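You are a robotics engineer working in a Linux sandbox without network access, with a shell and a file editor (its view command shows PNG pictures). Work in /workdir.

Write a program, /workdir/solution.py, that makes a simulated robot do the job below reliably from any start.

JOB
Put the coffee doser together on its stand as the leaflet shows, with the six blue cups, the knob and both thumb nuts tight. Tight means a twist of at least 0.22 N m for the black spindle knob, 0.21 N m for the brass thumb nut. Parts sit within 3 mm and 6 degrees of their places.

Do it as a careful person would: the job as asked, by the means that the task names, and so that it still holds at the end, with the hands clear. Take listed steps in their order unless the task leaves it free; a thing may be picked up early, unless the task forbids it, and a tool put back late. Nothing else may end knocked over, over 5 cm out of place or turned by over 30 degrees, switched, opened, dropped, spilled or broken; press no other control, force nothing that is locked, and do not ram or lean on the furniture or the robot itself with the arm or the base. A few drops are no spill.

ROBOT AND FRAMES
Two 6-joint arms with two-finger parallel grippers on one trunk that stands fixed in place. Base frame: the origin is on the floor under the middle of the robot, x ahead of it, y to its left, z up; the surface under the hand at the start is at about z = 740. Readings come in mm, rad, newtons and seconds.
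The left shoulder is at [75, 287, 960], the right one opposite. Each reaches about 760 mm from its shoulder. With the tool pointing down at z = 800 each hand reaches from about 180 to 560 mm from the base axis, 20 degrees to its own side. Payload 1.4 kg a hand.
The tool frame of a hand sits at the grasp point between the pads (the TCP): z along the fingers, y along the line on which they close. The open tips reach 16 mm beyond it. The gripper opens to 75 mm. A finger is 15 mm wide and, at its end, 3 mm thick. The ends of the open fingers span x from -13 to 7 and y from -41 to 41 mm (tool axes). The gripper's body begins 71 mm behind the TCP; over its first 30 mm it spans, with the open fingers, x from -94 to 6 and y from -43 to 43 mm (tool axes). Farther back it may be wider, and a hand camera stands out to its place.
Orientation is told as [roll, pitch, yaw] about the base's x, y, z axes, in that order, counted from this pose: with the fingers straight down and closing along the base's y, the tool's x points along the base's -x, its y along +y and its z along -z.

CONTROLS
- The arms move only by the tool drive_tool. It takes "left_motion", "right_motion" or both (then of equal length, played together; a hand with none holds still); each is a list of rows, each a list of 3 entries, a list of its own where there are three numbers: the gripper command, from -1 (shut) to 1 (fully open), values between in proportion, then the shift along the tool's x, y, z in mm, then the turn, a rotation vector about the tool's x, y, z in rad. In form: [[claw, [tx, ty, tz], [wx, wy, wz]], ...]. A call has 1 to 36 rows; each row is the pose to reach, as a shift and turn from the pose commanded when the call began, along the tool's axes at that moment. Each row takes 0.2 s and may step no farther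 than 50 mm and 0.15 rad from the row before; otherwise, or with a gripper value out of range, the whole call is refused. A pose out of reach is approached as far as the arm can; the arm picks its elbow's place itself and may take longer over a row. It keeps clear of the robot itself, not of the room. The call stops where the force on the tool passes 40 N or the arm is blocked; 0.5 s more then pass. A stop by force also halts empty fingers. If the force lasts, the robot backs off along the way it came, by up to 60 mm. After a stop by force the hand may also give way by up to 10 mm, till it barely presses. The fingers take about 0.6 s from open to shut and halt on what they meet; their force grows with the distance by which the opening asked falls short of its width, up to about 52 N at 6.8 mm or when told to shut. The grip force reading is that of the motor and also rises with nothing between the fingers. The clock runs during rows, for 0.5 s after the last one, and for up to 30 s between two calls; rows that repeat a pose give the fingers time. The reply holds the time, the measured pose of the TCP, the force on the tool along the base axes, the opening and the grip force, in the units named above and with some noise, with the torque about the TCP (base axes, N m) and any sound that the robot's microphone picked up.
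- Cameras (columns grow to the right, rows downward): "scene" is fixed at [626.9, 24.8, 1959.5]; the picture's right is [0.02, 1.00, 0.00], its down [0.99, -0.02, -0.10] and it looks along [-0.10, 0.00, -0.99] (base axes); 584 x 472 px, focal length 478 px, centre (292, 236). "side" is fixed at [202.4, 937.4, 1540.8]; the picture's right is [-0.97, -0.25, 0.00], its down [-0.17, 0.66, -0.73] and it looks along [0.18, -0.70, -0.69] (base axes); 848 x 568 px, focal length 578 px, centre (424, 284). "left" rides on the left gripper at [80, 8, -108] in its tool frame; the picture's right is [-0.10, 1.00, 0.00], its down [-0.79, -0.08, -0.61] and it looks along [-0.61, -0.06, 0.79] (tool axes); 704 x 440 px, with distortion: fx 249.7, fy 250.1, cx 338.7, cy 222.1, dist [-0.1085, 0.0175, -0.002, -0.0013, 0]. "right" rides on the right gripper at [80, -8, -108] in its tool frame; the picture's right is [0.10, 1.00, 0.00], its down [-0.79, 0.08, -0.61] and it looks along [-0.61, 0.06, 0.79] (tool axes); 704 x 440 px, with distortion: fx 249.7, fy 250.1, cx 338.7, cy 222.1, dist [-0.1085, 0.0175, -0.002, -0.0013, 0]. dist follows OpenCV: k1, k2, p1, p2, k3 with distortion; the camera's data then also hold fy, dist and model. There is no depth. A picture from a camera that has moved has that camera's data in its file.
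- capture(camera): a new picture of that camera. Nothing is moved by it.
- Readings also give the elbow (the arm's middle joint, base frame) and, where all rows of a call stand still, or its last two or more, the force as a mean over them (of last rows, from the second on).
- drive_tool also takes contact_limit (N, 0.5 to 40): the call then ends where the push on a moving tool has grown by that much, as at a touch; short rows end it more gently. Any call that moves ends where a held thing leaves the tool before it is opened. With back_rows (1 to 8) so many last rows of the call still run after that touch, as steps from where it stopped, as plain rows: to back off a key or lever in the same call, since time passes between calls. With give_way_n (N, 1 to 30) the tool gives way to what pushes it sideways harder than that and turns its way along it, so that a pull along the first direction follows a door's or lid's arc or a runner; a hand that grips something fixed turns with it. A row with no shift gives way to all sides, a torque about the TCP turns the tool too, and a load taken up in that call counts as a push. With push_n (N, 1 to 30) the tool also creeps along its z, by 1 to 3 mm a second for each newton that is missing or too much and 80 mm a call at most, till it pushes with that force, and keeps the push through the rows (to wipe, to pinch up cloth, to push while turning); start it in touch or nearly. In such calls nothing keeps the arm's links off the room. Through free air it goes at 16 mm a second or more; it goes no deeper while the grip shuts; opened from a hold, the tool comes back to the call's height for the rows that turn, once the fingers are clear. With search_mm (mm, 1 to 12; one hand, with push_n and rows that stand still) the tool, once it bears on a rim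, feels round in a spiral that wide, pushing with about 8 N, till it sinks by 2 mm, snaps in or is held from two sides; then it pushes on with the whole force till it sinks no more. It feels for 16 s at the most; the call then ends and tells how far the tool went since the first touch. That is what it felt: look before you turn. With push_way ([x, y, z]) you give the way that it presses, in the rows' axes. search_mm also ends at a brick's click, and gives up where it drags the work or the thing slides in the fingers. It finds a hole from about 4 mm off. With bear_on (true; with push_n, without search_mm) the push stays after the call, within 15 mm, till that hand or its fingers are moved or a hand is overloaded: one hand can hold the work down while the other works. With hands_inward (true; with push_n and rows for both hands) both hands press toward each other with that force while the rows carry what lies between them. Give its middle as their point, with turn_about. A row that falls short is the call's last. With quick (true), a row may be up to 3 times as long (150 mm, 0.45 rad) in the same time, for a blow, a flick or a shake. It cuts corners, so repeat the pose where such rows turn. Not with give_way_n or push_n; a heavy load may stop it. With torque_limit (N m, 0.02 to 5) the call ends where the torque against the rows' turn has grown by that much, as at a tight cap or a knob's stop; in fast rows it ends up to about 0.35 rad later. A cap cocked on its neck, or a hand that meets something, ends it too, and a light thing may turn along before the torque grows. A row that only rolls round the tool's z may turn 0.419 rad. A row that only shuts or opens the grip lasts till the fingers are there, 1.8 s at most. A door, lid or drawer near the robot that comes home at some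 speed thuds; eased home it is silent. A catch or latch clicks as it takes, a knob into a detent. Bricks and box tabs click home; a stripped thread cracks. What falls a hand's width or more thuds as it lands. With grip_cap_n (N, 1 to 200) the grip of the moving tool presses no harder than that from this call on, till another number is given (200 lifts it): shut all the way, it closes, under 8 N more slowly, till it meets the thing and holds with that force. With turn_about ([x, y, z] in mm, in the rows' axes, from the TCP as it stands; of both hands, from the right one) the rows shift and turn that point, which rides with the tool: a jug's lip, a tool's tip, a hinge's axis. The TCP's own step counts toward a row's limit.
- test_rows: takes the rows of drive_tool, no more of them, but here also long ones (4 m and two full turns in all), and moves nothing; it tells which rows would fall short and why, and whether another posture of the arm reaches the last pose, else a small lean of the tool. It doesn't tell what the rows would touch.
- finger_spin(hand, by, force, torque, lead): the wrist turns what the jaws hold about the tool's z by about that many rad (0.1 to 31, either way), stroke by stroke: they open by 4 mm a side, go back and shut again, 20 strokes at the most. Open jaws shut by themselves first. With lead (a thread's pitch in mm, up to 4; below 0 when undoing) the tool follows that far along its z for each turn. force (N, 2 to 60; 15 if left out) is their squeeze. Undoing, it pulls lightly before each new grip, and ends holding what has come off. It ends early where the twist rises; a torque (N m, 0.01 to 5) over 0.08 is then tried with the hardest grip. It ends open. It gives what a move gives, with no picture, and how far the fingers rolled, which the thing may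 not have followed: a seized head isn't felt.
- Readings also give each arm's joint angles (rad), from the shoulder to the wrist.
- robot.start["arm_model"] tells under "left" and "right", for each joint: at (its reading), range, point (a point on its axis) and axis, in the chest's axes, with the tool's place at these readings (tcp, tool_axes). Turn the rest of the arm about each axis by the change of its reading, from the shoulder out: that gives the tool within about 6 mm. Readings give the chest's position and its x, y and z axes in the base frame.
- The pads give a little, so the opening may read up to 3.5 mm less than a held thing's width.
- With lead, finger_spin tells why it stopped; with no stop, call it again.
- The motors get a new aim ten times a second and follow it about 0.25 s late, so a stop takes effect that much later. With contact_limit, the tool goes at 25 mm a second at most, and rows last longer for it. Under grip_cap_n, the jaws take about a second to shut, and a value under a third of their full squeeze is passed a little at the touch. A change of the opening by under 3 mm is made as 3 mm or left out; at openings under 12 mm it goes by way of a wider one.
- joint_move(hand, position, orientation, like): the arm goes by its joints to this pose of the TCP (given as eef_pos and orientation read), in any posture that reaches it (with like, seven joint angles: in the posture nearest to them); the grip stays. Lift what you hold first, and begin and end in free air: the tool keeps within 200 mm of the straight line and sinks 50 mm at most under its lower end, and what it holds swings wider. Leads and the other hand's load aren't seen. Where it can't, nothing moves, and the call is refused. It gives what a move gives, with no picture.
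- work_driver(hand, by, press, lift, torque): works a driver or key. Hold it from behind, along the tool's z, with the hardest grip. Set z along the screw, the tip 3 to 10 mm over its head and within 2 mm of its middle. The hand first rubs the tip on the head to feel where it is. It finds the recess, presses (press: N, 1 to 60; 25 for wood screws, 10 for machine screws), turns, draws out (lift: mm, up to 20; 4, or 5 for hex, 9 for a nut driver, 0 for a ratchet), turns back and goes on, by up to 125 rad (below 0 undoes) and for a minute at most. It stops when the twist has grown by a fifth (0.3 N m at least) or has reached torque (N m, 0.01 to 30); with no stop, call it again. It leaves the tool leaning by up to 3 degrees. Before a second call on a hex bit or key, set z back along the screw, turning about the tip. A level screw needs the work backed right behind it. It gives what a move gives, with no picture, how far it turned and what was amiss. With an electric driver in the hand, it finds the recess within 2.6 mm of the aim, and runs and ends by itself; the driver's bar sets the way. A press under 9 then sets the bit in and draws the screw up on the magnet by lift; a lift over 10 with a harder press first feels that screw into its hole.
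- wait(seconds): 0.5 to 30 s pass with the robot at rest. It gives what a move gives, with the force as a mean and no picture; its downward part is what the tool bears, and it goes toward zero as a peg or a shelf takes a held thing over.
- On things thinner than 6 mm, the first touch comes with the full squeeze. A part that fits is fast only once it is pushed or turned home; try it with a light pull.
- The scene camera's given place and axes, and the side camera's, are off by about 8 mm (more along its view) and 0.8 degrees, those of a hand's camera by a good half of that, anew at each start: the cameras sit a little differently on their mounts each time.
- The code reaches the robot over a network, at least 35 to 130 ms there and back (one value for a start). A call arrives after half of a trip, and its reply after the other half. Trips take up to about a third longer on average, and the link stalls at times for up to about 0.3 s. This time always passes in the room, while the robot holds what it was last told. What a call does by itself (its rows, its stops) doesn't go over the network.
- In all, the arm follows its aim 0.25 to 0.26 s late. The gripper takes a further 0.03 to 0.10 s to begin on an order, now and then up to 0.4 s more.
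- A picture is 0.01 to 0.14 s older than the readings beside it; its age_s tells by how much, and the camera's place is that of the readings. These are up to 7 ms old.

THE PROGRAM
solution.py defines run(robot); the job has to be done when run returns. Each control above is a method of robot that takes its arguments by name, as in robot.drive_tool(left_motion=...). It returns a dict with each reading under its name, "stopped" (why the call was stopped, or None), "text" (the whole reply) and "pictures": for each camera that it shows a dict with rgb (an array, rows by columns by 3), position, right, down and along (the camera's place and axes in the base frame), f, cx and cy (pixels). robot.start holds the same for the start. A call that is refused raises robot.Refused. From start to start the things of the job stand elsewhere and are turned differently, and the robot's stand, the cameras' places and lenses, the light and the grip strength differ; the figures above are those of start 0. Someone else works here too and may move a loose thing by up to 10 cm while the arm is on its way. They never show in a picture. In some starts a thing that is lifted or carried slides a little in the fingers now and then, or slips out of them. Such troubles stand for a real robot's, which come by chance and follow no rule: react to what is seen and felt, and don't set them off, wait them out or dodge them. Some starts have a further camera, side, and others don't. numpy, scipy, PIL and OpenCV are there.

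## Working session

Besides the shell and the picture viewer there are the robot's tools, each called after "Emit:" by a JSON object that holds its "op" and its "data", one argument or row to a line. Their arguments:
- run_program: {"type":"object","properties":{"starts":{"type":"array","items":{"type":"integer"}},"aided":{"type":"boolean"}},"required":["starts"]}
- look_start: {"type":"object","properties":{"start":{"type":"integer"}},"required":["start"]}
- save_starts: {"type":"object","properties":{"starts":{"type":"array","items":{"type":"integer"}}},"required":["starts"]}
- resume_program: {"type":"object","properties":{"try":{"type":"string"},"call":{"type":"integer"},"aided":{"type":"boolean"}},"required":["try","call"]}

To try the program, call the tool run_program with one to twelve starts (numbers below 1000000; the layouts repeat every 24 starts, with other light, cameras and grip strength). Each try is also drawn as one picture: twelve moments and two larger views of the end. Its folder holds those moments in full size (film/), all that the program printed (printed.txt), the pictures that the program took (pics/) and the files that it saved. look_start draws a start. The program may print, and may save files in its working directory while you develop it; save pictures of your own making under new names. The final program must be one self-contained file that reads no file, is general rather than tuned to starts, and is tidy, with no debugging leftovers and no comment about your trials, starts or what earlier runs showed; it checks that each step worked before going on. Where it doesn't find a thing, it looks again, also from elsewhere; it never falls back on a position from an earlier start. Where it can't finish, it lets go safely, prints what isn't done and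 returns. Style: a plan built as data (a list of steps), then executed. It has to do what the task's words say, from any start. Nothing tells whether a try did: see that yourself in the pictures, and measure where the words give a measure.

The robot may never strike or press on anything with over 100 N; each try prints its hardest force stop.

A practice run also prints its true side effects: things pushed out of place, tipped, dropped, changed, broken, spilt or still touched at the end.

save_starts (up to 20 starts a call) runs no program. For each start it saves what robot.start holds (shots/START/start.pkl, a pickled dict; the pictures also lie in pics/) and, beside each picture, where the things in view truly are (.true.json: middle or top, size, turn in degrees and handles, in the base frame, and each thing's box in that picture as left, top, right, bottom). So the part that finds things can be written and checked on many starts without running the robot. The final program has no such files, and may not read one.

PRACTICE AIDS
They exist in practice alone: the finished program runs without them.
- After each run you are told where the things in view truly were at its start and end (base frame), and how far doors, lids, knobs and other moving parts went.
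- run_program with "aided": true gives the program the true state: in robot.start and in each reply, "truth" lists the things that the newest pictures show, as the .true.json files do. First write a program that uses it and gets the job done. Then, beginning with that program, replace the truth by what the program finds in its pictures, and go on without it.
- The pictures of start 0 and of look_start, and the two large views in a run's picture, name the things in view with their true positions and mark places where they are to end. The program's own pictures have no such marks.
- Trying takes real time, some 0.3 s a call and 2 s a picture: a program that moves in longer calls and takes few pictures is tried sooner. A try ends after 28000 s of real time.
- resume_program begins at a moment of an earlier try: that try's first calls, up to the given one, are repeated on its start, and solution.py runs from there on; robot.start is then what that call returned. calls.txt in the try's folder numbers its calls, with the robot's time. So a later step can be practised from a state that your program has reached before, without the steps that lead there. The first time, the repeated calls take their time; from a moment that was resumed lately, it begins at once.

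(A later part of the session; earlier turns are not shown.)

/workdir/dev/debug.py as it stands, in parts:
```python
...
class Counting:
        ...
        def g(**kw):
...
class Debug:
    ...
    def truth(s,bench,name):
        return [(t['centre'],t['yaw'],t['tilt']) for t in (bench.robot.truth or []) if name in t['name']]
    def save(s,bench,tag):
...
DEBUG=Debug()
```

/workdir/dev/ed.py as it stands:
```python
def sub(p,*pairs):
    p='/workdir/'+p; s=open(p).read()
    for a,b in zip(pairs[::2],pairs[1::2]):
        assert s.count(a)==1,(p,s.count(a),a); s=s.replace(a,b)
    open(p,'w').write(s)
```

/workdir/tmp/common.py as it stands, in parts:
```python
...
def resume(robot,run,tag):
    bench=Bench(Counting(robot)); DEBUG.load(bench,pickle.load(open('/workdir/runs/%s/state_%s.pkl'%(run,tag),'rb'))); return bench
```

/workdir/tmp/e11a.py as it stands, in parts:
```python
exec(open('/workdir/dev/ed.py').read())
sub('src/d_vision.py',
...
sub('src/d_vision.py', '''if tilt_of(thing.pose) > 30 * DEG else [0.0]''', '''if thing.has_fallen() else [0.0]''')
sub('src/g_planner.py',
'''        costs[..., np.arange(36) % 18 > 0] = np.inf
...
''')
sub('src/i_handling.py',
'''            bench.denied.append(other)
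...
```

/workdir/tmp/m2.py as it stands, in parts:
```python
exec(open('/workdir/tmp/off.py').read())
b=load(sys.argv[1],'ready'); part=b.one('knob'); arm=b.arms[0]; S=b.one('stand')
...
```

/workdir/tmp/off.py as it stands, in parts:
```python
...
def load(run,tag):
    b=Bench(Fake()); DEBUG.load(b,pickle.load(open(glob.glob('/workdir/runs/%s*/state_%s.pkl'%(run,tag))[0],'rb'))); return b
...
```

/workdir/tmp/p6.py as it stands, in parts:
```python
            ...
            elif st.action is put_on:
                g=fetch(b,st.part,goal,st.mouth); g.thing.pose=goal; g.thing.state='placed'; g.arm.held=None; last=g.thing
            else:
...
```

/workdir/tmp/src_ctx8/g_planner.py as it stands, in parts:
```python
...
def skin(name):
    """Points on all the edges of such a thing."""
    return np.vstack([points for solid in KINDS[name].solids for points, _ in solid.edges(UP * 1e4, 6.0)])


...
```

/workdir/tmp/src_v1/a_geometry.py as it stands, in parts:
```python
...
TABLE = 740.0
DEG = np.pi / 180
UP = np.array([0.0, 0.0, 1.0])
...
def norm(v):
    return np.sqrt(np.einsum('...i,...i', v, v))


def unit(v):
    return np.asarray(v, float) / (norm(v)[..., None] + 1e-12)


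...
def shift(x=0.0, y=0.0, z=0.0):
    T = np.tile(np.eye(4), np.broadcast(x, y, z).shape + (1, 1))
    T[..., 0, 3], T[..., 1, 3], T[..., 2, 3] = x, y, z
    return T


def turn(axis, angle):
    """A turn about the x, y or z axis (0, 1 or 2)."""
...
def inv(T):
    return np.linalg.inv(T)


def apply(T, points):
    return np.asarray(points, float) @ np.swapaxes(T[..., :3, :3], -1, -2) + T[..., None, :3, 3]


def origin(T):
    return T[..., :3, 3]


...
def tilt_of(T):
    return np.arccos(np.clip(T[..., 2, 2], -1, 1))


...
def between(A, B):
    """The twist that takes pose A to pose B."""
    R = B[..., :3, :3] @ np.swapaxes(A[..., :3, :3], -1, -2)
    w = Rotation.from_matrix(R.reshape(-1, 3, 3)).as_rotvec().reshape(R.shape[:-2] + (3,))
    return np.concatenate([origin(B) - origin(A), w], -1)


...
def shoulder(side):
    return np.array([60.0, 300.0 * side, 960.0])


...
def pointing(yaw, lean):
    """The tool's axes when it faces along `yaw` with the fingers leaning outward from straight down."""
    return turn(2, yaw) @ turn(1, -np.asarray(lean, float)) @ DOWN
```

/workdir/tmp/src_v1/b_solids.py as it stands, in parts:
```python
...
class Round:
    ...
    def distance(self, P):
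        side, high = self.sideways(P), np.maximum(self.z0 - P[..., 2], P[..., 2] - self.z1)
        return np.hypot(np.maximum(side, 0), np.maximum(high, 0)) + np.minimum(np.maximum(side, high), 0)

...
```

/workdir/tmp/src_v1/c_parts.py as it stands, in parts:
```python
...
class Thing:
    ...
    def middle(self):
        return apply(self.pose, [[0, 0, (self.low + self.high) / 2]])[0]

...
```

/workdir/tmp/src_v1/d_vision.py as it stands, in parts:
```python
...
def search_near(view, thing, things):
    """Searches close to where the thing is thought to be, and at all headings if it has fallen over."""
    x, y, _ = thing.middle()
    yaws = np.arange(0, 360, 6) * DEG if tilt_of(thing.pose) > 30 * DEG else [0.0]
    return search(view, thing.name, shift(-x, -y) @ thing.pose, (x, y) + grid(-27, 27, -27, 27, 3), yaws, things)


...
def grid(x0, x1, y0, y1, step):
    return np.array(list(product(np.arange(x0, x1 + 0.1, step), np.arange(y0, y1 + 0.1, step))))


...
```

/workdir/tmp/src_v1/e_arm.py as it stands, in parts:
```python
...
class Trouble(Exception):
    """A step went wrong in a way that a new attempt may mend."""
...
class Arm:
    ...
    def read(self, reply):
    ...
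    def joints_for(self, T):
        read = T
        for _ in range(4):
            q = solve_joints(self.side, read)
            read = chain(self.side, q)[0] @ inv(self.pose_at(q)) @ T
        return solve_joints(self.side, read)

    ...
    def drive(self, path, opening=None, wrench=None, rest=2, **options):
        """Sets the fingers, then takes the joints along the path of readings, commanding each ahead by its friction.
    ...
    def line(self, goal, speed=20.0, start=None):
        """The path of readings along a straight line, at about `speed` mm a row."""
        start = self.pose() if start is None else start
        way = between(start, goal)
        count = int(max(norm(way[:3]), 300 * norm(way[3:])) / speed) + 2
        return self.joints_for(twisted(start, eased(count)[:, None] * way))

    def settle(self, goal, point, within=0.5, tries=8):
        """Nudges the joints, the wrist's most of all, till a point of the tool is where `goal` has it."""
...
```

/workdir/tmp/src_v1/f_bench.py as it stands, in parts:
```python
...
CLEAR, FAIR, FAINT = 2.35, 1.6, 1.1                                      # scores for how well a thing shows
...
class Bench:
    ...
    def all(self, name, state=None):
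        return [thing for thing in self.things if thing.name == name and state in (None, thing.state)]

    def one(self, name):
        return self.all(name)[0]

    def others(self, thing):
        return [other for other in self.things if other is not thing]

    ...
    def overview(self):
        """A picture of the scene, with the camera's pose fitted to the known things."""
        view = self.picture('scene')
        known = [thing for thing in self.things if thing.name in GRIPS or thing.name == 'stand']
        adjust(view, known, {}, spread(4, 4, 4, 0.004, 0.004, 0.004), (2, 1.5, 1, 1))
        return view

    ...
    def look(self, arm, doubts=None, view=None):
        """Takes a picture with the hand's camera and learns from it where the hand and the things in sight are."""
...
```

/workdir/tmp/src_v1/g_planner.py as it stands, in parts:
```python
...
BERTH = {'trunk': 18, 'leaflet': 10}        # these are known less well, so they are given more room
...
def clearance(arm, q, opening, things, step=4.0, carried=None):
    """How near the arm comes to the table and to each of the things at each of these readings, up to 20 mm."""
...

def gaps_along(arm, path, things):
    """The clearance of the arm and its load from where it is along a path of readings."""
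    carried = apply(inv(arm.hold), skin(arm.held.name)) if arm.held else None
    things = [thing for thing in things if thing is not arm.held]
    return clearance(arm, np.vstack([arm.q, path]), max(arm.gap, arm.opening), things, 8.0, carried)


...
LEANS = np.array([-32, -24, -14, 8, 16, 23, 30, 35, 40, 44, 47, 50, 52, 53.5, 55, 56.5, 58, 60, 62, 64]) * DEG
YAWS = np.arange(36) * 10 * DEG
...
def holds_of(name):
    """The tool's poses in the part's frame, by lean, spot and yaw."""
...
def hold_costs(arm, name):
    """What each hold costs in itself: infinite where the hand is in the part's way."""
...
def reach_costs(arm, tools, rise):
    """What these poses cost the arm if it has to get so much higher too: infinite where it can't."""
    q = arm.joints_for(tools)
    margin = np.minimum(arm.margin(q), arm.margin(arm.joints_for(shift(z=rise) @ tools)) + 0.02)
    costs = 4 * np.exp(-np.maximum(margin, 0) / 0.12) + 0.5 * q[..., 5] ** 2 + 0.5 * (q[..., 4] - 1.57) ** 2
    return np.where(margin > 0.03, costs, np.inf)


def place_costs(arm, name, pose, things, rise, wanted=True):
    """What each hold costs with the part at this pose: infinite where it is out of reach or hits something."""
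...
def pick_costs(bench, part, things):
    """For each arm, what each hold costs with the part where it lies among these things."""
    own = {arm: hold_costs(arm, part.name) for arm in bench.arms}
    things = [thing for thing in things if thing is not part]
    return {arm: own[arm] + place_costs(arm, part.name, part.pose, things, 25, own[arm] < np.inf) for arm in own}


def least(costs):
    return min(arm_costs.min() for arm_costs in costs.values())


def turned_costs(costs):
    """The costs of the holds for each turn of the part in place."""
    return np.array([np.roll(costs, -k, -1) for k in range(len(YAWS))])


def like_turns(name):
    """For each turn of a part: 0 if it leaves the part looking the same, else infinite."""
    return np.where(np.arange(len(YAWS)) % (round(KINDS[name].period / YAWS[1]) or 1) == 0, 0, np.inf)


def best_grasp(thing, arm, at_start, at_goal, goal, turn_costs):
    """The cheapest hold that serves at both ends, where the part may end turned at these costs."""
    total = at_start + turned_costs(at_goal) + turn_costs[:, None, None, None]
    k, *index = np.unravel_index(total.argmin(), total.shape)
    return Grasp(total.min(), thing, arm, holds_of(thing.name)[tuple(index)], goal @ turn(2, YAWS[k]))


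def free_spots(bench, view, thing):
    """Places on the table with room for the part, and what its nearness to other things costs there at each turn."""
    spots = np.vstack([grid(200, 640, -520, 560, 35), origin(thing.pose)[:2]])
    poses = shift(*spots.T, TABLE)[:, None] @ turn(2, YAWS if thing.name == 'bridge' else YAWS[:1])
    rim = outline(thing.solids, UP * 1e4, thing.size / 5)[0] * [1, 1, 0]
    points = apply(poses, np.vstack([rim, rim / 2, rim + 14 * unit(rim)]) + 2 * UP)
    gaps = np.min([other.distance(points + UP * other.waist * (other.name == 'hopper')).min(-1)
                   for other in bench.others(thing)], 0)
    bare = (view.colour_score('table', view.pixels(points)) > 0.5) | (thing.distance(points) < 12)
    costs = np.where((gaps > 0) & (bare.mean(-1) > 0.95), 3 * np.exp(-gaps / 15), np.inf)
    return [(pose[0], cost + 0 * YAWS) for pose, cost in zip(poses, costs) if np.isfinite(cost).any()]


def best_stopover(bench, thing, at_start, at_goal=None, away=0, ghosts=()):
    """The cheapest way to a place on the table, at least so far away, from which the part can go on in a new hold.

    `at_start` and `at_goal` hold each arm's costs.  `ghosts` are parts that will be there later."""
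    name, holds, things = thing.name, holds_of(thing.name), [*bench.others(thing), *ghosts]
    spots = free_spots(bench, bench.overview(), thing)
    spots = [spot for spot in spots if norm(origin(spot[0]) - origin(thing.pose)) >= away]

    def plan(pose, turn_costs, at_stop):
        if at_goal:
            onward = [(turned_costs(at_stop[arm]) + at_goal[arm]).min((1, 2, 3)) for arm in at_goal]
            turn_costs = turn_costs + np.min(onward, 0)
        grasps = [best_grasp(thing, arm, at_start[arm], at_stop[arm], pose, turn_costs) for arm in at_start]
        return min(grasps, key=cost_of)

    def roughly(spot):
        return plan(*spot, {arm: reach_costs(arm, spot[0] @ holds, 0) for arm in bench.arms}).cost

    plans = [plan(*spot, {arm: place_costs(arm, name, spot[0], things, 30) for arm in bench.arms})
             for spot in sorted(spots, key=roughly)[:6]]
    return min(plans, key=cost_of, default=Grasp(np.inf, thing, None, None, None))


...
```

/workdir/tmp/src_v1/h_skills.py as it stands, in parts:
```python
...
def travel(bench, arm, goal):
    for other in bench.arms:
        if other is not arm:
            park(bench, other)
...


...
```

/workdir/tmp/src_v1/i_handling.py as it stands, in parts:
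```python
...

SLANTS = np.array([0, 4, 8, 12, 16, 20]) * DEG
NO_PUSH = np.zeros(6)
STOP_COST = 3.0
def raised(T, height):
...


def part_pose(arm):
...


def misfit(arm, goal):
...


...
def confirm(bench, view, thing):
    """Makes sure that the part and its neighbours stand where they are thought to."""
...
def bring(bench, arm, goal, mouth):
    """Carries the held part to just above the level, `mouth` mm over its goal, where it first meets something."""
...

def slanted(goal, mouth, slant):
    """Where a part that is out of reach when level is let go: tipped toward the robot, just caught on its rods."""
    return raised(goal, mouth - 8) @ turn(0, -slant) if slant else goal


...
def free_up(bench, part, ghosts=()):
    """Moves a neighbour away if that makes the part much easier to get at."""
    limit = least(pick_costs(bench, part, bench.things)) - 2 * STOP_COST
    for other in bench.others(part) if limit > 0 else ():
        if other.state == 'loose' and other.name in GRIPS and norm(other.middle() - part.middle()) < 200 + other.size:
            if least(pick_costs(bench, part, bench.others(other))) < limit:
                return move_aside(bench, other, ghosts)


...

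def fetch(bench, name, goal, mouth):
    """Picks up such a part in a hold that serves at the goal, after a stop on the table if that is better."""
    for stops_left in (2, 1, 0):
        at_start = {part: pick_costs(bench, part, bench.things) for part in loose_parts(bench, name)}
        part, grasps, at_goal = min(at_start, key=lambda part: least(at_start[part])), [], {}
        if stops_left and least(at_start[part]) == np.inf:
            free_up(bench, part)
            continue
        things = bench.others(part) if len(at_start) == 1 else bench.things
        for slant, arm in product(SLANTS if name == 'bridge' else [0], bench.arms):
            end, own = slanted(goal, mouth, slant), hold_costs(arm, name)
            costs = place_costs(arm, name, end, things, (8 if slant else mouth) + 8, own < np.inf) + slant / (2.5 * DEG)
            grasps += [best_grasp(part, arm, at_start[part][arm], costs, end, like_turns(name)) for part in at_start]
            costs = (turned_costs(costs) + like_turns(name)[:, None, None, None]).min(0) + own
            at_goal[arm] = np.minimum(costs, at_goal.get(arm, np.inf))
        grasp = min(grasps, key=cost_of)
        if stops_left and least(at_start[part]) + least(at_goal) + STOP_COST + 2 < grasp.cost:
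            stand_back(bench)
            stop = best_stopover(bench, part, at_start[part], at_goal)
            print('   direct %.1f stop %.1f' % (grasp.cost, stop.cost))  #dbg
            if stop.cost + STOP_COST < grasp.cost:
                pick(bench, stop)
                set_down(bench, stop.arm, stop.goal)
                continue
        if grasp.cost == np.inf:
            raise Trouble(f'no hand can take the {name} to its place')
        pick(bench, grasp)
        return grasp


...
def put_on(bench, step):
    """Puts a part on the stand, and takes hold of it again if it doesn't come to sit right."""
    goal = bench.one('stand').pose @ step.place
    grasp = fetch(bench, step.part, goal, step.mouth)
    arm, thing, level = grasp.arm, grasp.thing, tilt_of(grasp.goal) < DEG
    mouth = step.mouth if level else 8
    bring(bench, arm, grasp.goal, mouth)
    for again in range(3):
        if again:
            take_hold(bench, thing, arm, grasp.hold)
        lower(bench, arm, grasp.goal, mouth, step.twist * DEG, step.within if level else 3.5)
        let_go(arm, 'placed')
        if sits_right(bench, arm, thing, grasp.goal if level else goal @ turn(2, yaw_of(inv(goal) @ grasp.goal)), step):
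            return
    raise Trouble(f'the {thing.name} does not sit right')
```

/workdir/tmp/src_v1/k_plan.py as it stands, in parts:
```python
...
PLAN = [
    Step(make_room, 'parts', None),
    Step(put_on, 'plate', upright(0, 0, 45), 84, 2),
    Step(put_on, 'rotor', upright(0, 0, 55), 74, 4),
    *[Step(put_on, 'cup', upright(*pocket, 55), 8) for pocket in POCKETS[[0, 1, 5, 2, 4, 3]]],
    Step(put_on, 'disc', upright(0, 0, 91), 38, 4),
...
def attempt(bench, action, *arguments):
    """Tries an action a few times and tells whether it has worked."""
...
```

Emit:
{"op": "resume_program", "data": {
  "try": "041_start210",
  "call": 358,
  "aided": true
}}

```text
start 210: the program ran to its end; ended at 1796 s after 298 calls; force stops 0; side effects: none; picture: runs/044_start210/film.png
truly, at the start (base frame, mm): white wear plate middle [631.0, 321.0, 751.0], turned -72.0 degrees; cup rotor middle [427.0, 256.0, 758.0], turned -83.0 degrees; blue dosing cup middle [420.0, -406.0, 762.0], turned 170.0 degrees; blue dosing cup middle [487.0, -319.0, 762.0], turned -3.0 degrees; blue dosing cup middle [372.0, -21.0, 762.0], turned -111.0 degrees; blue dosing cup middle [570.0, -407.0, 762.0], turned -73.0 degrees; blue dosing cup middle [349.0, -286.0, 762.0], turned -142.0 degrees; blue dosing cup middle [412.0, -118.0, 762.0], turned 15.0 degrees; gold top disc middle [529.0, 462.0, 752.0], turned -99.0 degrees; black spacer middle [403.0, 128.0, 762.0], turned -152.0 degrees; black spacer middle [441.0, 74.0, 762.0], turned -117.0 degrees; hopper bridge middle [588.0, -125.0, 746.0], turned 1.0 degrees; clear hopper middle [628.0, -235.0, 788.0], turned -90.0 degrees; hopper lid middle [784.0, -313.0, 755.0], turned -62.0 degrees; black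 spindle knob middle [702.0, 78.0, 751.0], turned 84.0 degrees; brass thumb nut middle [310.0, -21.0, 747.0], turned 166.0 degrees
truly, at the end (base frame, mm): white wear plate middle [568.0, 55.0, 796.0], turned -90.0 degrees; cup rotor middle [568.0, 55.0, 813.0], turned -90.0 degrees; blue dosing cup middle [542.0, 10.0, 817.0], turned -140.0 degrees; blue dosing cup middle [594.0, 10.0, 817.0], turned 34.0 degrees; blue dosing cup middle [620.0, 55.0, 817.0], turned -72.0 degrees; blue dosing cup middle [542.0, 100.0, 817.0], turned -23.0 degrees; blue dosing cup middle [516.0, 55.0, 817.0], turned -111.0 degrees; blue dosing cup middle [594.0, 101.0, 817.0], turned 36.0 degrees; gold top disc middle [568.0, 55.0, 843.0], turned -150.0 degrees; black spacer middle [620.0, -42.0, 821.0], turned -171.0 degrees; black spacer middle [620.0, 152.0, 821.0], turned -107.0 degrees; hopper bridge middle [620.0, 55.0, 849.0], turned 90.0 degrees; clear hopper middle [621.0, 55.0, 883.0], turned -68.0 degrees; hopper lid middle [621.0, 55.0, 934.0], turned -31.0 degrees; black spindle knob middle [702.0, 78.0, 751.0], turned 84.0 degrees; brass thumb nut middle [620.0, 152.0, 862.0], turned 174.0 degrees
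** pick bridge [ 593.5 -124.8  740. ] right cost 13.0 lean 47 yaw 4 -> 99 [-39.9   0.4  17.7] to [625.5  55.9 860. ] tilt 0 -> 16 t 0
== state s15 call 381 t 836.4
** pick nut [316.7 -24.2 740. ] left cost 2.1 lean 44 yaw -50 -> -10 [-4.4  5.3 17.5] to [624.9 152.9 861. ] tilt 0 -> 0 t 836
== state s16 call 408 t 890.1
** stroke left cost 10.3 lean 50 [ 30. -60.] t 890.1
== state s17 call 500 t 1294.8
** pick nut [448.2  10.2 740. ] right cost 2.2 lean 44 yaw 30 -> 30 [-5.9 -3.4 17.5] to [626.1 -41.1 861. ] tilt 0 -> 0 t 1295
== state s18 call 519 t 1334.5
** stroke right cost 10.2 lean 52 [ 70. -20.] t 1334.5
== state s19 call 611 t 1718.9
** pick hopper [ 634.7 -233.5  746. ] right cost 6.6 lean 55 yaw -0 -> 20 [ -6.  -39.   80.7] to [625.5  55.9 842. ] tilt 0 -> 0 t 1719
== state s20 call 631 t 1749.6
** pick lid [ 791.4 -311.4  740. ] right cost 5.9 lean 60 yaw -0 -> 30 [-8.8  0.  33. ] to [625.5  55.9 919. ] tilt 0 -> 0 t 1750
== state s21 call 652 t 1782.9
```

```bash
cd /workdir; python3 - <<'E'
exec(open('/workdir/dev/ed.py').read())
sub('src/g_planner.py',
'''def gaps_along(arm, path, things):
''','''def gaps_along(arm, path, things, step=8.0):
''',
"max(arm.gap, arm.opening), things, 8.0, carried)","max(arm.gap, arm.opening), things, step, carried)",
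'''def free_spots(bench, view, thing):
    """Places on the table with room for the part, and what its nearness to other things costs there at each turn."""
    spots = np.vstack([grid(200, 640, -520, 560, 35), origin(thing.pose)[:2]])
''','''def free_spots(bench, thing, spots):
    """Those spots on the table that have room for the part, and what crowding costs there at each of its turns."""
    view = bench.overview()
''',
'''    spots = free_spots(bench, bench.overview(), thing)
''','''    spots = free_spots(bench, thing, np.vstack([grid(200, 640, -520, 560, 35), origin(thing.pose)[:2]]))
''')
sub('src/i_handling.py',
'''    """Moves a neighbour away if that makes the part much easier to get at."""
''','''    """Rakes the part nearer if it is out of reach, or moves a neighbour if that makes it much easier to get at."""
    if least(pick_costs(bench, part, [thing for thing in bench.things if thing.state != 'loose'])) == np.inf:
        return rake(bench, part)
''')
open('src/i_raking.py','w').write('''

# ---------------------------------------------------------------- raking

RAKE_TILT = 20 * DEG
RAKE_STROKE = 40.0


def haven(bench, arm, part):
    """The spot, a straight slide away, where the arm can best take the part; None if there is none."""
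    start, things, own, havens = origin(part.pose)[:2], bench.others(part), hold_costs(arm, part.name), []
    for pose, _ in free_spots(bench, part, start + grid(-175, 175, -175, 175, 25)):
        move = origin(pose)[:2] - start
        slide = shift(*np.outer(move, np.linspace(0, 1, 20))) @ part.pose
        if min(thing.distance(apply(slide, skin(part.name))).min() for thing in things) > 0:
            costs = own + place_costs(arm, part.name, slide[-1], things, 25, own < np.inf)
            havens.append((costs.min() + norm(move) / 40, part.middle() + np.r_[move, 0]))
    cost, spot = min(havens, key=lambda haven: haven[0], default=(np.inf, None))
    print('** haven', cost, spot)  #dbg
    return spot if cost < np.inf else None


def behind(part, spot):
    """Where the hopper's neck is set down to push the part toward the spot, and the move that it then makes."""
    way = spot - part.middle()
    return part.middle() - unit(way) * (part.size + 22), unit(way) * (min(norm(way), RAKE_STROKE) + 9)


def rake_poses(axes, hold, start):
    """The tool's poses with these axes that have the hopper's neck just over the table at `start`."""
    hoppers = axes @ inv(hold)
    neck, lowest = apply(hoppers, [13 * UP])[..., 0, :], apply(hoppers, skin('hopper'))[..., 2].min(-1)
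    return shift(start[0] - neck[..., 0], start[1] - neck[..., 1], TABLE + 3 - lowest) @ axes


def rake_axes(bench, arm, part, start, move):
    """The tool's axes with which the whole stroke is within reach and clear of other things."""
    axes = pointing(*np.meshgrid(YAWS, LEANS)).reshape(-1, 4, 4)
    tilts = tilt_of(axes @ inv(arm.hold))
    costs = np.where(tilts < 1.6 * RAKE_TILT, 2 * (tilts / RAKE_TILT) ** 2, np.inf)
    for share in np.linspace(0, 1, 5):
        tools = shift(*share * move) @ rake_poses(axes, arm.hold, start)
        costs += reach_costs(arm, tools, 30)
        fits = np.isfinite(costs)
        gaps = gaps_along(arm, arm.joints_for(tools)[fits], bench.others(part), 4.0)[1:]
        costs[fits] += np.where(gaps.min(1) > 1, 4 * np.exp(-gaps[:, 1:] / 3).sum(1), np.inf)
    print('** rake', start, move, 'cost %.1f lean %.1f yaw %.0f tilt %.0f' % (costs.min(), LEANS[costs.argmin() // 36] / DEG, costs.argmin() % 36 * 10, tilts[costs.argmin()] / DEG))  #dbg
    if costs.min() == np.inf:
        raise Trouble(f'the hopper does not get behind the {part.name}')
    return axes[costs.argmin()]


def rake_stroke(bench, arm, part, spot):
    """Pushes the part one stroke toward the spot with the held hopper, and sees where it has got to."""
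    axes = rake_axes(bench, arm, part, *behind(part, spot))
    travel(bench, arm, raised(rake_poses(axes, arm.hold, behind(part, spot)[0]), part.high + 10))
    confirm(bench, bench.look(arm), part)
    start, move = behind(part, spot)
    tool = rake_poses(axes, arm.hold, start)
    arm.drive(arm.line(tool, 5))
    bench.look(arm)
    tool = rake_poses(axes, arm.hold, start)
    arm.settle(tool, apply(inv(arm.hold), [13 * UP])[0], 1.0, 3)
    print('   settle', between(arm.pose(), tool) * [1, 1, 1, 1e3, 1e3, 1e3])  #dbg
    arm.drive(arm.line(shift(*move) @ tool, 4, tool))
    part.pose = shift(*move - 9 * unit(move)) @ part.pose
    back = shift(*move - 6 * unit(move)) @ tool
    arm.drive([*arm.line(back, 4), *arm.line(raised(back, part.high + 10), 8, back)])
    confirm(bench, bench.look(arm), part)
    print('   raked', origin(part.pose), DEBUG.truth(bench, part.name))  #dbg


def rake(bench, part):
    """Slides a part that no hand can take to where one can.  The tilted hopper serves to lengthen the fingers."""
    stand_back(bench)
    arm = min(bench.arms, key=lambda arm: norm(shoulder(arm.side) - part.middle()))
    spot = haven(bench, arm, part)
    if spot is None or part.name == 'hopper' or not bench.all('hopper', 'loose'):
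        return
    start = behind(part, spot)[0]
    tilted = turn(2, np.arctan2(*(start - shoulder(arm.side))[1::-1])) @ turn(1, -RAKE_TILT)
    arm = fetch(bench, 'hopper', rake_poses(tilted, np.eye(4), start), 15).arm
    for _ in range(8):
        if norm(spot - part.middle()) > 12:
            rake_stroke(bench, arm, part, spot)
    arm.drive(way_up(arm, 90, bench.things))
    stand_back(bench)
    put_aside(bench, arm)
''')
E
cat > tmp/m3.py <<'E'
exec(open('/workdir/tmp/off.py').read())
class V:
    def pixels(s,P): return P
    def colour_score(s,c,P): return 1.0*(P[...,0]>s.edge)*(P[...,1]<600)
for run in sys.argv[1:]:
    b=load(run,'ready'); b.robot.t=0
    S=b.one('stand').pose; v=V(); v.edge=S[0,3]-273
    def stand_back(b): pass
    b.overview=lambda:v; b.gone=lambda v:[]
    def pick(b,g):
        g.arm.held=g.thing; g.arm.hold=g.hold; g.thing.state='held'; g.arm.gap=g.arm.opening=3; print('pick',g.thing.name,g.arm.hand,'%.1f'%g.cost,np.degrees(np.arccos(-g.hold[2,2])),origin(g.hold))
    def set_down(b,arm,pl): arm.held.pose=pl; arm.held.state='loose'; arm.held=None; print('down',origin(pl))
    def rake_stroke(b,arm,part,spot):
        s,m=behind(part,spot); rake_axes(b,arm,part,s,m); part.pose=shift(*(m-9*unit(m)+[float(os.environ.get('D',0)),0,0]))@part.pose
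    def put_aside(b,arm): pass
    def way_up(*a): pass
    for a in b.arms: a.drive=lambda *a:0
    t0=time.time()
    try: rake(b,b.one('knob'))
    except Trouble as e: print(e)
    print(run,origin(S),time.time()-t0,flush=True)
E
python3 tmp/m3.py 041_start210 041_start258 041_start282 041_start306
```

```text
** haven 6.305251636917237 [707.25 204.33 750.95]
pick hopper right 3.1 44.0 [ -5.3  -39.    81.98]
** rake [707.25  34.26 750.95] [ 0. 49.  0.] cost inf lean -32.0 yaw 0 tilt 76
the hopper does not get behind the knob
041_start210 [573.5   55.53 740.  ] 5.574511766433716
** haven 6.2179464119564924 [677.87 200.34 750.95]
pick hopper right 3.1 47.0 [ -5.51 -39.    81.6 ]
** rake [677.87  30.27 750.95] [ 0. 49.  0.] cost inf lean -32.0 yaw 0 tilt 79
the hopper does not get behind the knob
041_start258 [544.52  51.06 740.  ] 4.836167573928833
** haven 6.282060502628056 [724.34 177.58 750.95]
pick hopper right 3.3 47.0 [ -5.51 -39.    81.6 ]
** rake [724.34   7.51 750.95] [ 0. 49.  0.] cost inf lean -32.0 yaw 0 tilt 79
the hopper does not get behind the knob
041_start282 [590.7   29.14 740.  ] 4.8612542152404785
** haven 6.336222592254572 [710.66 224.2  750.95]
pick hopper right 3.3 47.0 [ -5.51 -39.    81.6 ]
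** rake [710.66  29.14 750.95] [ 0. 49.  0.] cost inf lean -32.0 yaw 0 tilt 79
the hopper does not get behind the knob
041_start306 [576.63  53.09 740.  ] 5.0413899421691895
```

```bash
cd /workdir; python3 - <<'E'
exec(open('/workdir/dev/ed.py').read())
sub('src/i_handling.py',
'''def fetch(bench, name, goal, mouth):
    """Picks up such a part in a hold that serves at the goal, after a stop on the table if that is better."""
''','''def fetch(bench, name, goal, mouth, arms):
    """Gets such a part into one of these arms, in a hold that serves at the goal, perhaps by a stop on the table."""
''',
"product(SLANTS if name == 'bridge' else [0], bench.arms)","product(SLANTS if name == 'bridge' else [0], arms)",
"fetch(bench, step.part, goal, step.mouth)","fetch(bench, step.part, goal, step.mouth, bench.arms)")
sub('src/i_raking.py',"arm = fetch(bench, 'hopper', rake_poses(tilted, np.eye(4), start), 15).arm","fetch(bench, 'hopper', rake_poses(tilted, np.eye(4), start), 15, [arm])")
sub('tmp/p6.py',"fetch(b,st.part,goal,st.mouth)","fetch(b,st.part,goal,st.mouth,b.arms)")
E
python3 tmp/m3.py 041_start210 041_start258 041_start282 041_start306;  D=4 python3 tmp/m3.py 041_start210; D=-4 python3 tmp/m3.py 041_start210
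```

```text
** haven 6.305251636917237 [707.25 204.33 750.95]
   direct inf stop 5.3
pick hopper right 5.3 29.999999999999993 [-10.88 -37.68  83.25]
down [375.  75. 740.]
pick hopper left 2.0 35.0 [39.   4.6 82.9]
** rake [707.25  34.26 750.95] [ 0. 49.  0.] cost inf lean -32.0 yaw 0 tilt 67
the hopper does not get behind the knob
041_start210 [573.5   55.53 740.  ] 10.988629817962646
** haven 6.2179464119564924 [677.87 200.34 750.95]
   direct inf stop 4.1
pick hopper right 4.1 29.999999999999993 [-10.88 -37.68  83.25]
down [ 340. -205.  740.]
pick hopper left 1.9 40.00000000000001 [34.94 18.05 82.43]
** rake [677.87  30.27 750.95] [ 0. 49.  0.] cost 13.6 lean 58.0 yaw 10 tilt 18
** rake [677.87  70.27 750.95] [ 0. 49.  0.] cost inf lean -32.0 yaw 0 tilt 72
the hopper does not get behind the knob
041_start258 [544.52  51.06 740.  ] 12.457331657409668
** haven 6.282060502628056 [724.34 177.58 750.95]
   direct inf stop 3.2
pick hopper right 3.2 29.999999999999993 [-10.88 -37.68  83.25]
down [375.  40. 740.]
pick hopper left 1.6 40.00000000000001 [39.    5.01 82.43]
** rake [724.34   7.51 750.95] [ 0. 49.  0.] cost 13.1 lean 58.0 yaw 10 tilt 18
** rake [724.34  47.51 750.95] [ 0. 49.  0.] cost inf lean -32.0 yaw 0 tilt 72
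the hopper does not get behind the knob
041_start282 [590.7   29.14 740.  ] 11.05420732498169
** haven 6.336222592254572 [710.66 224.2  750.95]
   direct inf stop 5.1
pick hopper right 5.1 29.999999999999993 [-10.88 -37.68  83.25]
down [375.  75. 740.]
pick hopper left 2.0 40.00000000000001 [39.    5.01 82.43]
** rake [710.66  29.14 750.95] [ 0. 49.  0.] cost inf lean -32.0 yaw 0 tilt 72
the hopper does not get behind the knob
041_start306 [576.63  53.09 740.  ] 11.6938955783844
** haven 6.305251636917237 [707.25 204.33 750.95]
   direct inf stop 5.3
pick hopper right 5.3 29.999999999999993 [-10.88 -37.68  83.25]
down [375.  75. 740.]
pick hopper left 2.0 35.0 [39.   4.6 82.9]
** rake [707.25  34.26 750.95] [ 0. 49.  0.] cost inf lean -32.0 yaw 0 tilt 67
the hopper does not get behind the knob
041_start210 [573.5   55.53 740.  ] 11.337371110916138
** haven 6.305251636917237 [707.25 204.33 750.95]
   direct inf stop 5.3
pick hopper right 5.3 29.999999999999993 [-10.88 -37.68  83.25]
down [375.  75. 740.]
pick hopper left 2.0 35.0 [39.   4.6 82.9]
** rake [707.25  34.26 750.95] [ 0. 49.  0.] cost inf lean -32.0 yaw 0 tilt 67
the hopper does not get behind the knob
041_start210 [573.5   55.53 740.  ] 11.296167612075806
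```

```bash
cd /workdir; cat > tmp/m4.py <<'E'
exec(open('/workdir/tmp/off.py').read())
b=load(sys.argv[1],'ready'); part=b.one('knob'); arm=b.arms[0]; S=b.one('stand'); hop=b.one('hopper'); arm.held=hop; arm.gap=arm.opening=3
things=b.others(part)
def best(start,move,rolls,tmax):
    Y,L,Ro=[a.ravel() for a in np.meshgrid(np.arange(-60,61,5)*DEG,LEANS[5:],np.array(rolls)*DEG)]
    axes=turn(2,Y)@turn(0,Ro)@pointing(0,L)
    tilts=tilt_of(axes@inv(arm.hold)); costs=np.where(tilts<tmax*DEG,0.,np.inf); G=np.full(len(Y),20.)
    for share in np.linspace(0,1,4):
        tools=shift(*share*move)@rake_poses(axes,arm.hold,start)
        costs+=reach_costs(arm,tools,30); fits=np.isfinite(costs)
        if not fits.any(): return 'unreach'
        G[fits]=np.minimum(G[fits],gaps_along(arm,arm.joints_for(tools)[fits],things,4.0)[1:,1:].min(1))
    G[~fits]=-99; i=G.argmax()
    return '%5.1f (y%3.0f l%2.0f r%3.0f t%2.0f c%2.0f)'%(G[i],Y[i]/DEG,L[i]/DEG,Ro[i]/DEG,tilts[i]/DEG,costs[i])
for rolls in ([0],[-20,-10,0,10,20]):
  for li in (3,4,5,6,7):
    for sp in (0,1):
        arm.hold=holds_of('hopper')[li,sp,0]
        print('%2.0f'%(LEANS[li]/DEG),sp,*[best(apply(S.pose,[(134,y,0)])[0],np.array([0,49.,0]),rolls,45) for y in(-22,18,58,88)],flush=True)
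  print()
E
time python3 tmp/m4.py 041_start210
```

```text
 8 0  -5.2 (y  5 l50 r  0 t42 c 6)  -4.2 (y 15 l50 r  0 t42 c 5)  -1.4 (y-25 l47 r  0 t39 c10)  -0.9 (y-35 l52 r  0 t44 c 7)
 8 1  -4.4 (y-30 l50 r  0 t42 c 4)  -2.6 (y-20 l47 r  0 t39 c 5)  -4.7 (y-25 l52 r  0 t44 c 1)   4.0 (y-55 l52 r  0 t44 c 6)
16 0  -2.8 (y-40 l60 r  0 t44 c 4)  -3.2 (y-30 l54 r  0 t38 c 4)   2.0 (y-45 l60 r  0 t44 c10)   5.2 (y-20 l47 r  0 t31 c 7)
16 1  -4.3 (y-45 l52 r  0 t36 c 5)  -2.1 (y-10 l52 r  0 t36 c 3)  -2.1 (y  0 l52 r  0 t36 c 3)  13.6 (y-60 l60 r  0 t44 c 5)
23 0  -0.9 (y  5 l54 r  0 t31 c 5)  -2.6 (y-30 l54 r  0 t31 c 7)   6.1 (y-40 l58 r  0 t35 c 8)  11.4 (y-25 l50 r  0 t27 c 8)
23 1  -1.7 (y-15 l55 r  0 t32 c 4)   1.6 (y-10 l52 r  0 t29 c 6)   0.1 (y  5 l56 r  0 t34 c 3)  14.7 (y-60 l64 r  0 t41 c 4)
30 0   0.6 (y  5 l56 r  0 t27 c 3)  -3.1 (y-30 l58 r  0 t28 c 3)  11.5 (y-45 l62 r  0 t32 c12)  16.0 (y-30 l54 r  0 t24 c 8)
30 1  -0.6 (y-20 l55 r  0 t25 c 5)   2.4 (y-10 l54 r  0 t24 c 6)   0.8 (y 10 l60 r  0 t30 c 3)  12.2 (y-60 l64 r  0 t34 c 4)
35 0   0.4 (y  5 l58 r  0 t23 c 3)  -1.8 (y-30 l56 r  0 t22 c 6)  14.7 (y-45 l64 r  0 t29 c 9)  18.2 (y-30 l55 r  0 t20 c 7)
35 1   0.3 (y-20 l56 r  0 t22 c 4)   3.2 (y -5 l56 r  0 t22 c 5)  -2.4 (y 10 l62 r  0 t27 c 3)  10.4 (y-60 l64 r  0 t29 c 4)

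 8 0  -4.7 (y  0 l47 r-10 t40 c 4)  -4.2 (y-45 l47 r 20 t43 c 7)   0.3 (y-10 l44 r-20 t41 c 7)   3.0 (y 10 l35 r-20 t33 c11)
 8 1  -3.2 (y-25 l50 r-10 t43 c 6)  -2.6 (y-20 l47 r  0 t39 c 5)  -4.0 (y-45 l52 r-10 t45 c 7)   8.6 (y-45 l52 r-10 t45 c 7)
16 0  -2.8 (y-40 l60 r  0 t44 c 4)  -1.3 (y-40 l54 r 10 t39 c 5)   6.1 (y-20 l50 r-20 t39 c12)   9.1 (y  5 l40 r-20 t31 c 5)
16 1  -1.4 (y-20 l52 r-10 t37 c 4)  -1.4 (y-10 l54 r-10 t39 c 1)  -2.0 (y-55 l60 r-10 t45 c 9)  19.5 (y-55 l60 r-10 t45 c11)
23 0   0.9 (y 15 l50 r-10 t29 c 5)  -1.0 (y-45 l60 r 10 t38 c 3)  11.7 (y-20 l52 r-20 t35 c 9)  16.8 (y -5 l44 r-20 t29 c10)
23 1   1.4 (y-20 l54 r-10 t32 c 4)   1.6 (y-10 l52 r  0 t29 c 6)   1.4 (y-50 l64 r-20 t45 c 7)  20.0 (y-45 l60 r-20 t41 c 9)
30 0   0.9 (y -5 l56 r 10 t28 c 4)  -1.0 (y-35 l64 r-20 t39 c10)  17.1 (y-25 l56 r-20 t33 c10)  19.6 (y-20 l54 r-20 t30 c10)
30 1   5.6 (y-20 l55 r-10 t27 c 4)   3.0 (y  5 l56 r-10 t28 c 4)   1.3 (y-50 l64 r-20 t39 c12)  20.0 (y-45 l62 r-20 t37 c 7)
35 0   1.9 (y-25 l55 r 20 t28 c 5)  -0.2 (y  5 l60 r 20 t32 c 5)  18.4 (y-25 l58 r-20 t30 c 8)  20.0 (y -5 l47 r-20 t23 c 8)
35 1   9.0 (y-15 l56 r-10 t24 c 4)   5.6 (y  5 l58 r-10 t25 c 4)   0.6 (y 20 l62 r-10 t29 c 4)  20.0 (y-55 l64 r-10 t31 c 8)

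real	1m38.998s
user	2m24.972s
sys	0m6.037s
```

```bash
cd /workdir; cat > tmp/m5.py <<'E'
exec(open('/workdir/tmp/off.py').read())
b=load(sys.argv[1],'ready'); part=b.one('knob'); arm=b.arms[0]; S=b.one('stand'); hop=b.one('hopper')
things=[t for t in b.others(part) if t is not hop]; own=hold_costs(arm,'hopper')
def best(start,move):
    res=[]
    for tilt,az in product((15,25,35),(-45,-20,5,30)):
        T=rake_poses(turn(2,az*DEG)@turn(1,-tilt*DEG),np.eye(4),start)
        poses=shift(*np.outer(move,np.linspace(0,1,4)))@T
        g=min(t.distance(apply(poses,skin('hopper'))).min()-BERTH.get(t.name,0) for t in things)
        if g<2: continue
        c=own.copy()
        for P in poses: c=c+place_costs(arm,'hopper',P,things,25,c<np.inf)/4
        i=np.unravel_index(c.argmin(),c.shape)
        G=clearance(arm,arm.joints_for(poses@holds_of('hopper')[i]),20,things)[:,1:].min() if c.min()<np.inf else -9
        res.append((c.min()+4*np.exp(-g/3),tilt,az,LEANS[i[0]]/DEG,i[1],i[2]*10,g,G))
    return '%5.1f (t%2d a%3d l%2.0f s%d y%3d g%2.0f G%4.1f)'%min(res) if res else 'none'
for y in (-22,-5,10,25,40,55,70,90):
    print('%3d'%y,*[best(apply(S.pose,[(x,y,0)])[0],np.array([0,L,0])) for x,L in((134,49),(134,34),(124,39),(146,39))],flush=True)
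E
time python3 tmp/m5.py 041_start210
```

```text
-22   1.5 (t25 a-45 l40 s1 y 40 g 9 G 9.0)   1.5 (t25 a-45 l35 s1 y 30 g 9 G10.4)   2.1 (t25 a-45 l35 s1 y 40 g 5 G 9.4)   1.1 (t35 a-45 l30 s1 y 40 g13 G 5.6)
 -5   1.8 (t25 a-45 l44 s1 y 50 g10 G 5.5)   1.3 (t25 a-45 l40 s1 y 40 g10 G 8.9)   1.6 (t25 a-45 l35 s1 y 40 g 6 G 8.7)   1.6 (t35 a-20 l23 s1 y 20 g 9 G 8.0)
 10   2.2 (t25 a-20 l35 s1 y 20 g 6 G 3.7)   1.6 (t25 a-45 l40 s1 y 50 g12 G 5.9)   2.0 (t15 a-45 l47 s1 y 40 g12 G 8.1)   1.1 (t35 a-20 l23 s1 y 20 g10 G 8.0)
 25   2.5 (t15 a  5 l44 s1 y350 g15 G 6.7)   1.7 (t25 a-20 l35 s1 y 20 g 8 G 4.2)   2.0 (t25 a-20 l30 s1 y 20 g 5 G 3.4)   1.6 (t35 a 30 l35 s0 y300 g11 G 3.1)
 40   1.7 (t35 a-45 l30 s0 y 10 g 8 G 1.8)   1.7 (t35 a-45 l30 s0 y 10 g 8 G 1.8)   2.3 (t25 a-20 l35 s1 y 30 g 4 G 3.3)   1.6 (t35 a-45 l30 s0 y 10 g19 G 6.4)
 55   0.9 (t35 a-45 l30 s0 y 30 g 8 G 5.3)   0.9 (t35 a-45 l30 s0 y 20 g 8 G10.6)   1.5 (t25 a-45 l40 s0 y 10 g 8 G 8.3)   0.9 (t35 a-45 l30 s0 y 30 g19 G 3.9)
 70   0.7 (t35 a-45 l30 s0 y 40 g 8 G12.7)   0.7 (t35 a-45 l30 s0 y 40 g 8 G12.7)   1.0 (t25 a-45 l35 s0 y 30 g 8 G 9.4)   0.5 (t35 a-45 l30 s0 y 40 g19 G11.1)
 90   0.5 (t35 a-45 l30 s0 y 50 g14 G20.0)   0.5 (t35 a-45 l30 s0 y 50 g14 G20.0)   0.8 (t25 a-45 l30 s0 y 50 g 8 G13.2)   0.3 (t35 a-20 l23 s0 y 10 g11 G11.1)
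real	2m45.328s
user	3m45.681s
sys	0m8.274s
```

```bash
cd /workdir; python3 - <<'E'
exec(open('/workdir/dev/ed.py').read())
sub('src/g_planner.py',
'''def gaps_along(arm, path, things, step=8.0):
''','''def gaps_along(arm, path, things):
''',
"max(arm.gap, arm.opening), things, step, carried)","max(arm.gap, arm.opening), things, 8.0, carried)")
sub('src/i_handling.py',
'''def fetch(bench, name, goal, mouth, arms):
    """Gets such a part into one of these arms, in a hold that serves at the goal, perhaps by a stop on the table."""
''','''def end_costs(name, end, things):
    """What each hold costs for this way of delivering such a part."""
    costs = np.where(hold_costs(end.arm, name) < np.inf, end.cost, np.inf)
    for pose in end.poses:
        costs = costs + place_costs(end.arm, name, pose, things, end.rise, costs < np.inf) / len(end.poses)
    return costs


def fetch(bench, name, ends):
    """Picks up such a part in a hold that serves one of the ends, after a stop on the table if that is better."""
''',
'''        for slant, arm in product(SLANTS if name == 'bridge' else [0], arms):
            end, own = slanted(goal, mouth, slant), hold_costs(arm, name)
            costs = place_costs(arm, name, end, things, (8 if slant else mouth) + 8, own < np.inf) + slant / (2.5 * DEG)
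            grasps += [best_grasp(part, arm, at_start[part][arm], costs, end, like_turns(name)) for part in at_start]
            costs = (turned_costs(costs) + like_turns(name)[:, None, None, None]).min(0) + own
''','''        for end in ends:
            arm, goal, costs = end.arm, end.poses[0], end_costs(name, end, things)
            grasps += [best_grasp(part, arm, at_start[part][arm], costs, goal, like_turns(name)) for part in at_start]
            costs = (turned_costs(costs) + like_turns(name)[:, None, None, None]).min(0) + hold_costs(arm, name)
''',
'''    grasp = fetch(bench, step.part, goal, step.mouth, bench.arms)
''','''    grasp = fetch(bench, step.part, ends_at(bench, step, goal))
''',
'''def slanted(goal, mouth, slant):
    """Where a part that is out of reach when level is let go: tipped toward the robot, just caught on its rods."""
    return raised(goal, mouth - 8) @ turn(0, -slant) if slant else goal
''','''def ends_at(bench, step, goal):
    """The ways to deliver a part.  The bridge may also be let go tipped toward the robot, just caught on its rods."""
    ends = [End(arm, [goal], step.mouth + 8, 0) for arm in bench.arms]
    for slant, arm in product(SLANTS if step.part == 'bridge' else (), bench.arms):
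        ends.append(End(arm, [raised(goal, step.mouth - 8) @ turn(0, -slant * DEG)], 16, slant / 2.5))
    return ends
''',
'''SLANTS = np.array([0, 4, 8, 12, 16, 20]) * DEG
''','''# A way to deliver a part: the poses that it has to take, how much higher it has to get, and what that way costs.
End = namedtuple('End', 'arm poses rise cost')
SLANTS = (4, 8, 12, 16, 20)
''')
sub('tmp/p6.py',"fetch(b,st.part,goal,st.mouth,b.arms)","fetch(b,st.part,ends_at(b,st,goal))")
open('src/i_raking.py','w').write('''

# ---------------------------------------------------------------- raking

RAKE_STROKE = 52.0
RAKE_RUN_UP = 10.0      # the part of a stroke before the hopper meets the part


def haven(bench, arm, part):
    """The spot, a straight slide away, where the arm can best take the part; None if there is none."""
    start, things, own, havens = origin(part.pose)[:2], bench.others(part), hold_costs(arm, part.name), []
    for pose, _ in free_spots(bench, part, start + grid(-175, 175, -175, 175, 25)):
        move = origin(pose)[:2] - start
        slide = shift(*np.outer(move, np.linspace(0, 1, 20))) @ part.pose
        if min(thing.distance(apply(slide, skin(part.name))).min() for thing in things) > 0:
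            costs = own + place_costs(arm, part.name, slide[-1], things, 25, own < np.inf)
            havens.append((costs.min() + norm(move) / 40, part.middle() + np.r_[move, 0]))
    cost, spot = min(havens, key=lambda haven: haven[0], default=(np.inf, None))
    print('** haven', cost, spot)  #dbg
    return spot if cost < np.inf else None


def neck_of(hopper):
    """The point with which the hopper pushes."""
    return apply(hopper, [13 * UP])[0]


def rake_strokes(bench, arm, part, spot):
    """The ways in which the tilted hopper can push the part a stroke toward the spot without meeting anything else."""
    things = [thing for thing in bench.others(part) if thing.name != 'hopper']
    outward, ends = np.arctan2(*(part.middle() - shoulder(arm.side))[1::-1]), []
    for veer, swing, tilt in product((0, -20, 20), (-45, -22, 0, 22, 45), (22, 33)):
        way = apply(turn(2, veer * DEG), [unit(spot - part.middle())])[0]
        hopper = turn(2, outward + swing * DEG) @ turn(1, -tilt * DEG)
        x, y, _ = part.middle() - way * (part.size + 18 + RAKE_RUN_UP) - neck_of(hopper)
        hopper = shift(x, y, TABLE + 3 - apply(hopper, skin('hopper'))[:, 2].min()) @ hopper
        poses = shift(*np.outer(way, np.linspace(0, RAKE_STROKE, 4))) @ hopper
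        gap = min(thing.distance(apply(poses, skin('hopper'))).min() - BERTH.get(thing.name, 0) for thing in things)
        if gap > 3:
            ends.append(End(arm, poses, part.high, abs(veer) / 10 + 4 * np.exp(-gap / 3)))
    if not ends:
        raise Trouble(f'the hopper does not get behind the {part.name}')
    return ends


def push(bench, arm, part, start):
    """Lowers the held hopper to `start` and pushes the part a stroke ahead of it."""
    bring(bench, arm, start, part.high)
    confirm(bench, bench.look(arm), part)
    arm.drive(arm.line(start @ arm.hold, 4))
    bench.look(arm)
    arm.settle(start @ arm.hold, neck_of(inv(arm.hold)), 1.0, 3)
    print('   settle', misfit(arm, start) * [1, 1, 1, 1e3, 1e3, 1e3])  #dbg
    way = unit((part.middle() - neck_of(part_pose(arm))) * [1, 1, 0])
    end, back = (shift(*way * length) @ start @ arm.hold for length in (RAKE_STROKE, RAKE_STROKE - 5))
    arm.drive(arm.line(end, 4))
    print('   pushed', between(end, arm.pose()) * [1, 1, 1, 1e3, 1e3, 1e3], arm.reply[arm.hand + '_ft_force'])  #dbg
    arm.drive([*arm.line(back, 4), *arm.line(raised(back, part.high), 6, back)])
    part.pose = shift(*way * (RAKE_STROKE - RAKE_RUN_UP)) @ part.pose
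    arm.drive(way_up(arm, 45, bench.things))


def rake(bench, part):
    """Slides a part that no hand can take to where one can.  The hopper serves to lengthen the fingers."""
    if part.name == 'hopper' or not bench.all('hopper', 'loose'):
        return
    stand_back(bench)
    arm = min(bench.arms, key=lambda arm: norm(shoulder(arm.side) - part.middle()))
    spot = haven(bench, arm, part)
    for _ in range(6):
        if spot is None or norm(spot - part.middle()) < RAKE_STROKE / 3:
            return
        push(bench, arm, part, fetch(bench, 'hopper', rake_strokes(bench, arm, part, spot)).goal)
        stand_back(bench)
        put_aside(bench, arm)
        stand_back(bench)
        found = search_near(bench.overview(), part, bench.others(part))
        if not found or found[0][0] < FAIR:
            raise Trouble(f'the {part.name} has not gone where it was pushed')
        print('   raked', origin(part.pose), found[0][0], origin(found[0][1].pose), DEBUG.truth(bench, part.name))  #dbg
        part.pose = found[0][1].pose
''')
E
cat > tmp/t7.py <<'E'
exec(open('/workdir/tmp/common.py').read())
def run(robot):
    out=sys.stdout; sys.stdout=open('log.txt','w',buffering=1)
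    try:
        bench=resume(robot,RUN,'ready')
        for i,step in list(enumerate(PLAN))[:1]:
            if not attempt(bench,step.action,step): break
            DEBUG.save(bench,'s%02d'%(i+1))
        attempt(bench,recover)
    finally:
        sys.stdout=out; print(''.join(l for l in open('log.txt') if l.startswith(('Trouble','Not done','END','**','==','   raked','   pushed','   settle')))[:3500])
RUN='041_start210'
E
python3 dev/build.py dev/debug.py tmp/t7.py
```

```text
(no output)
```

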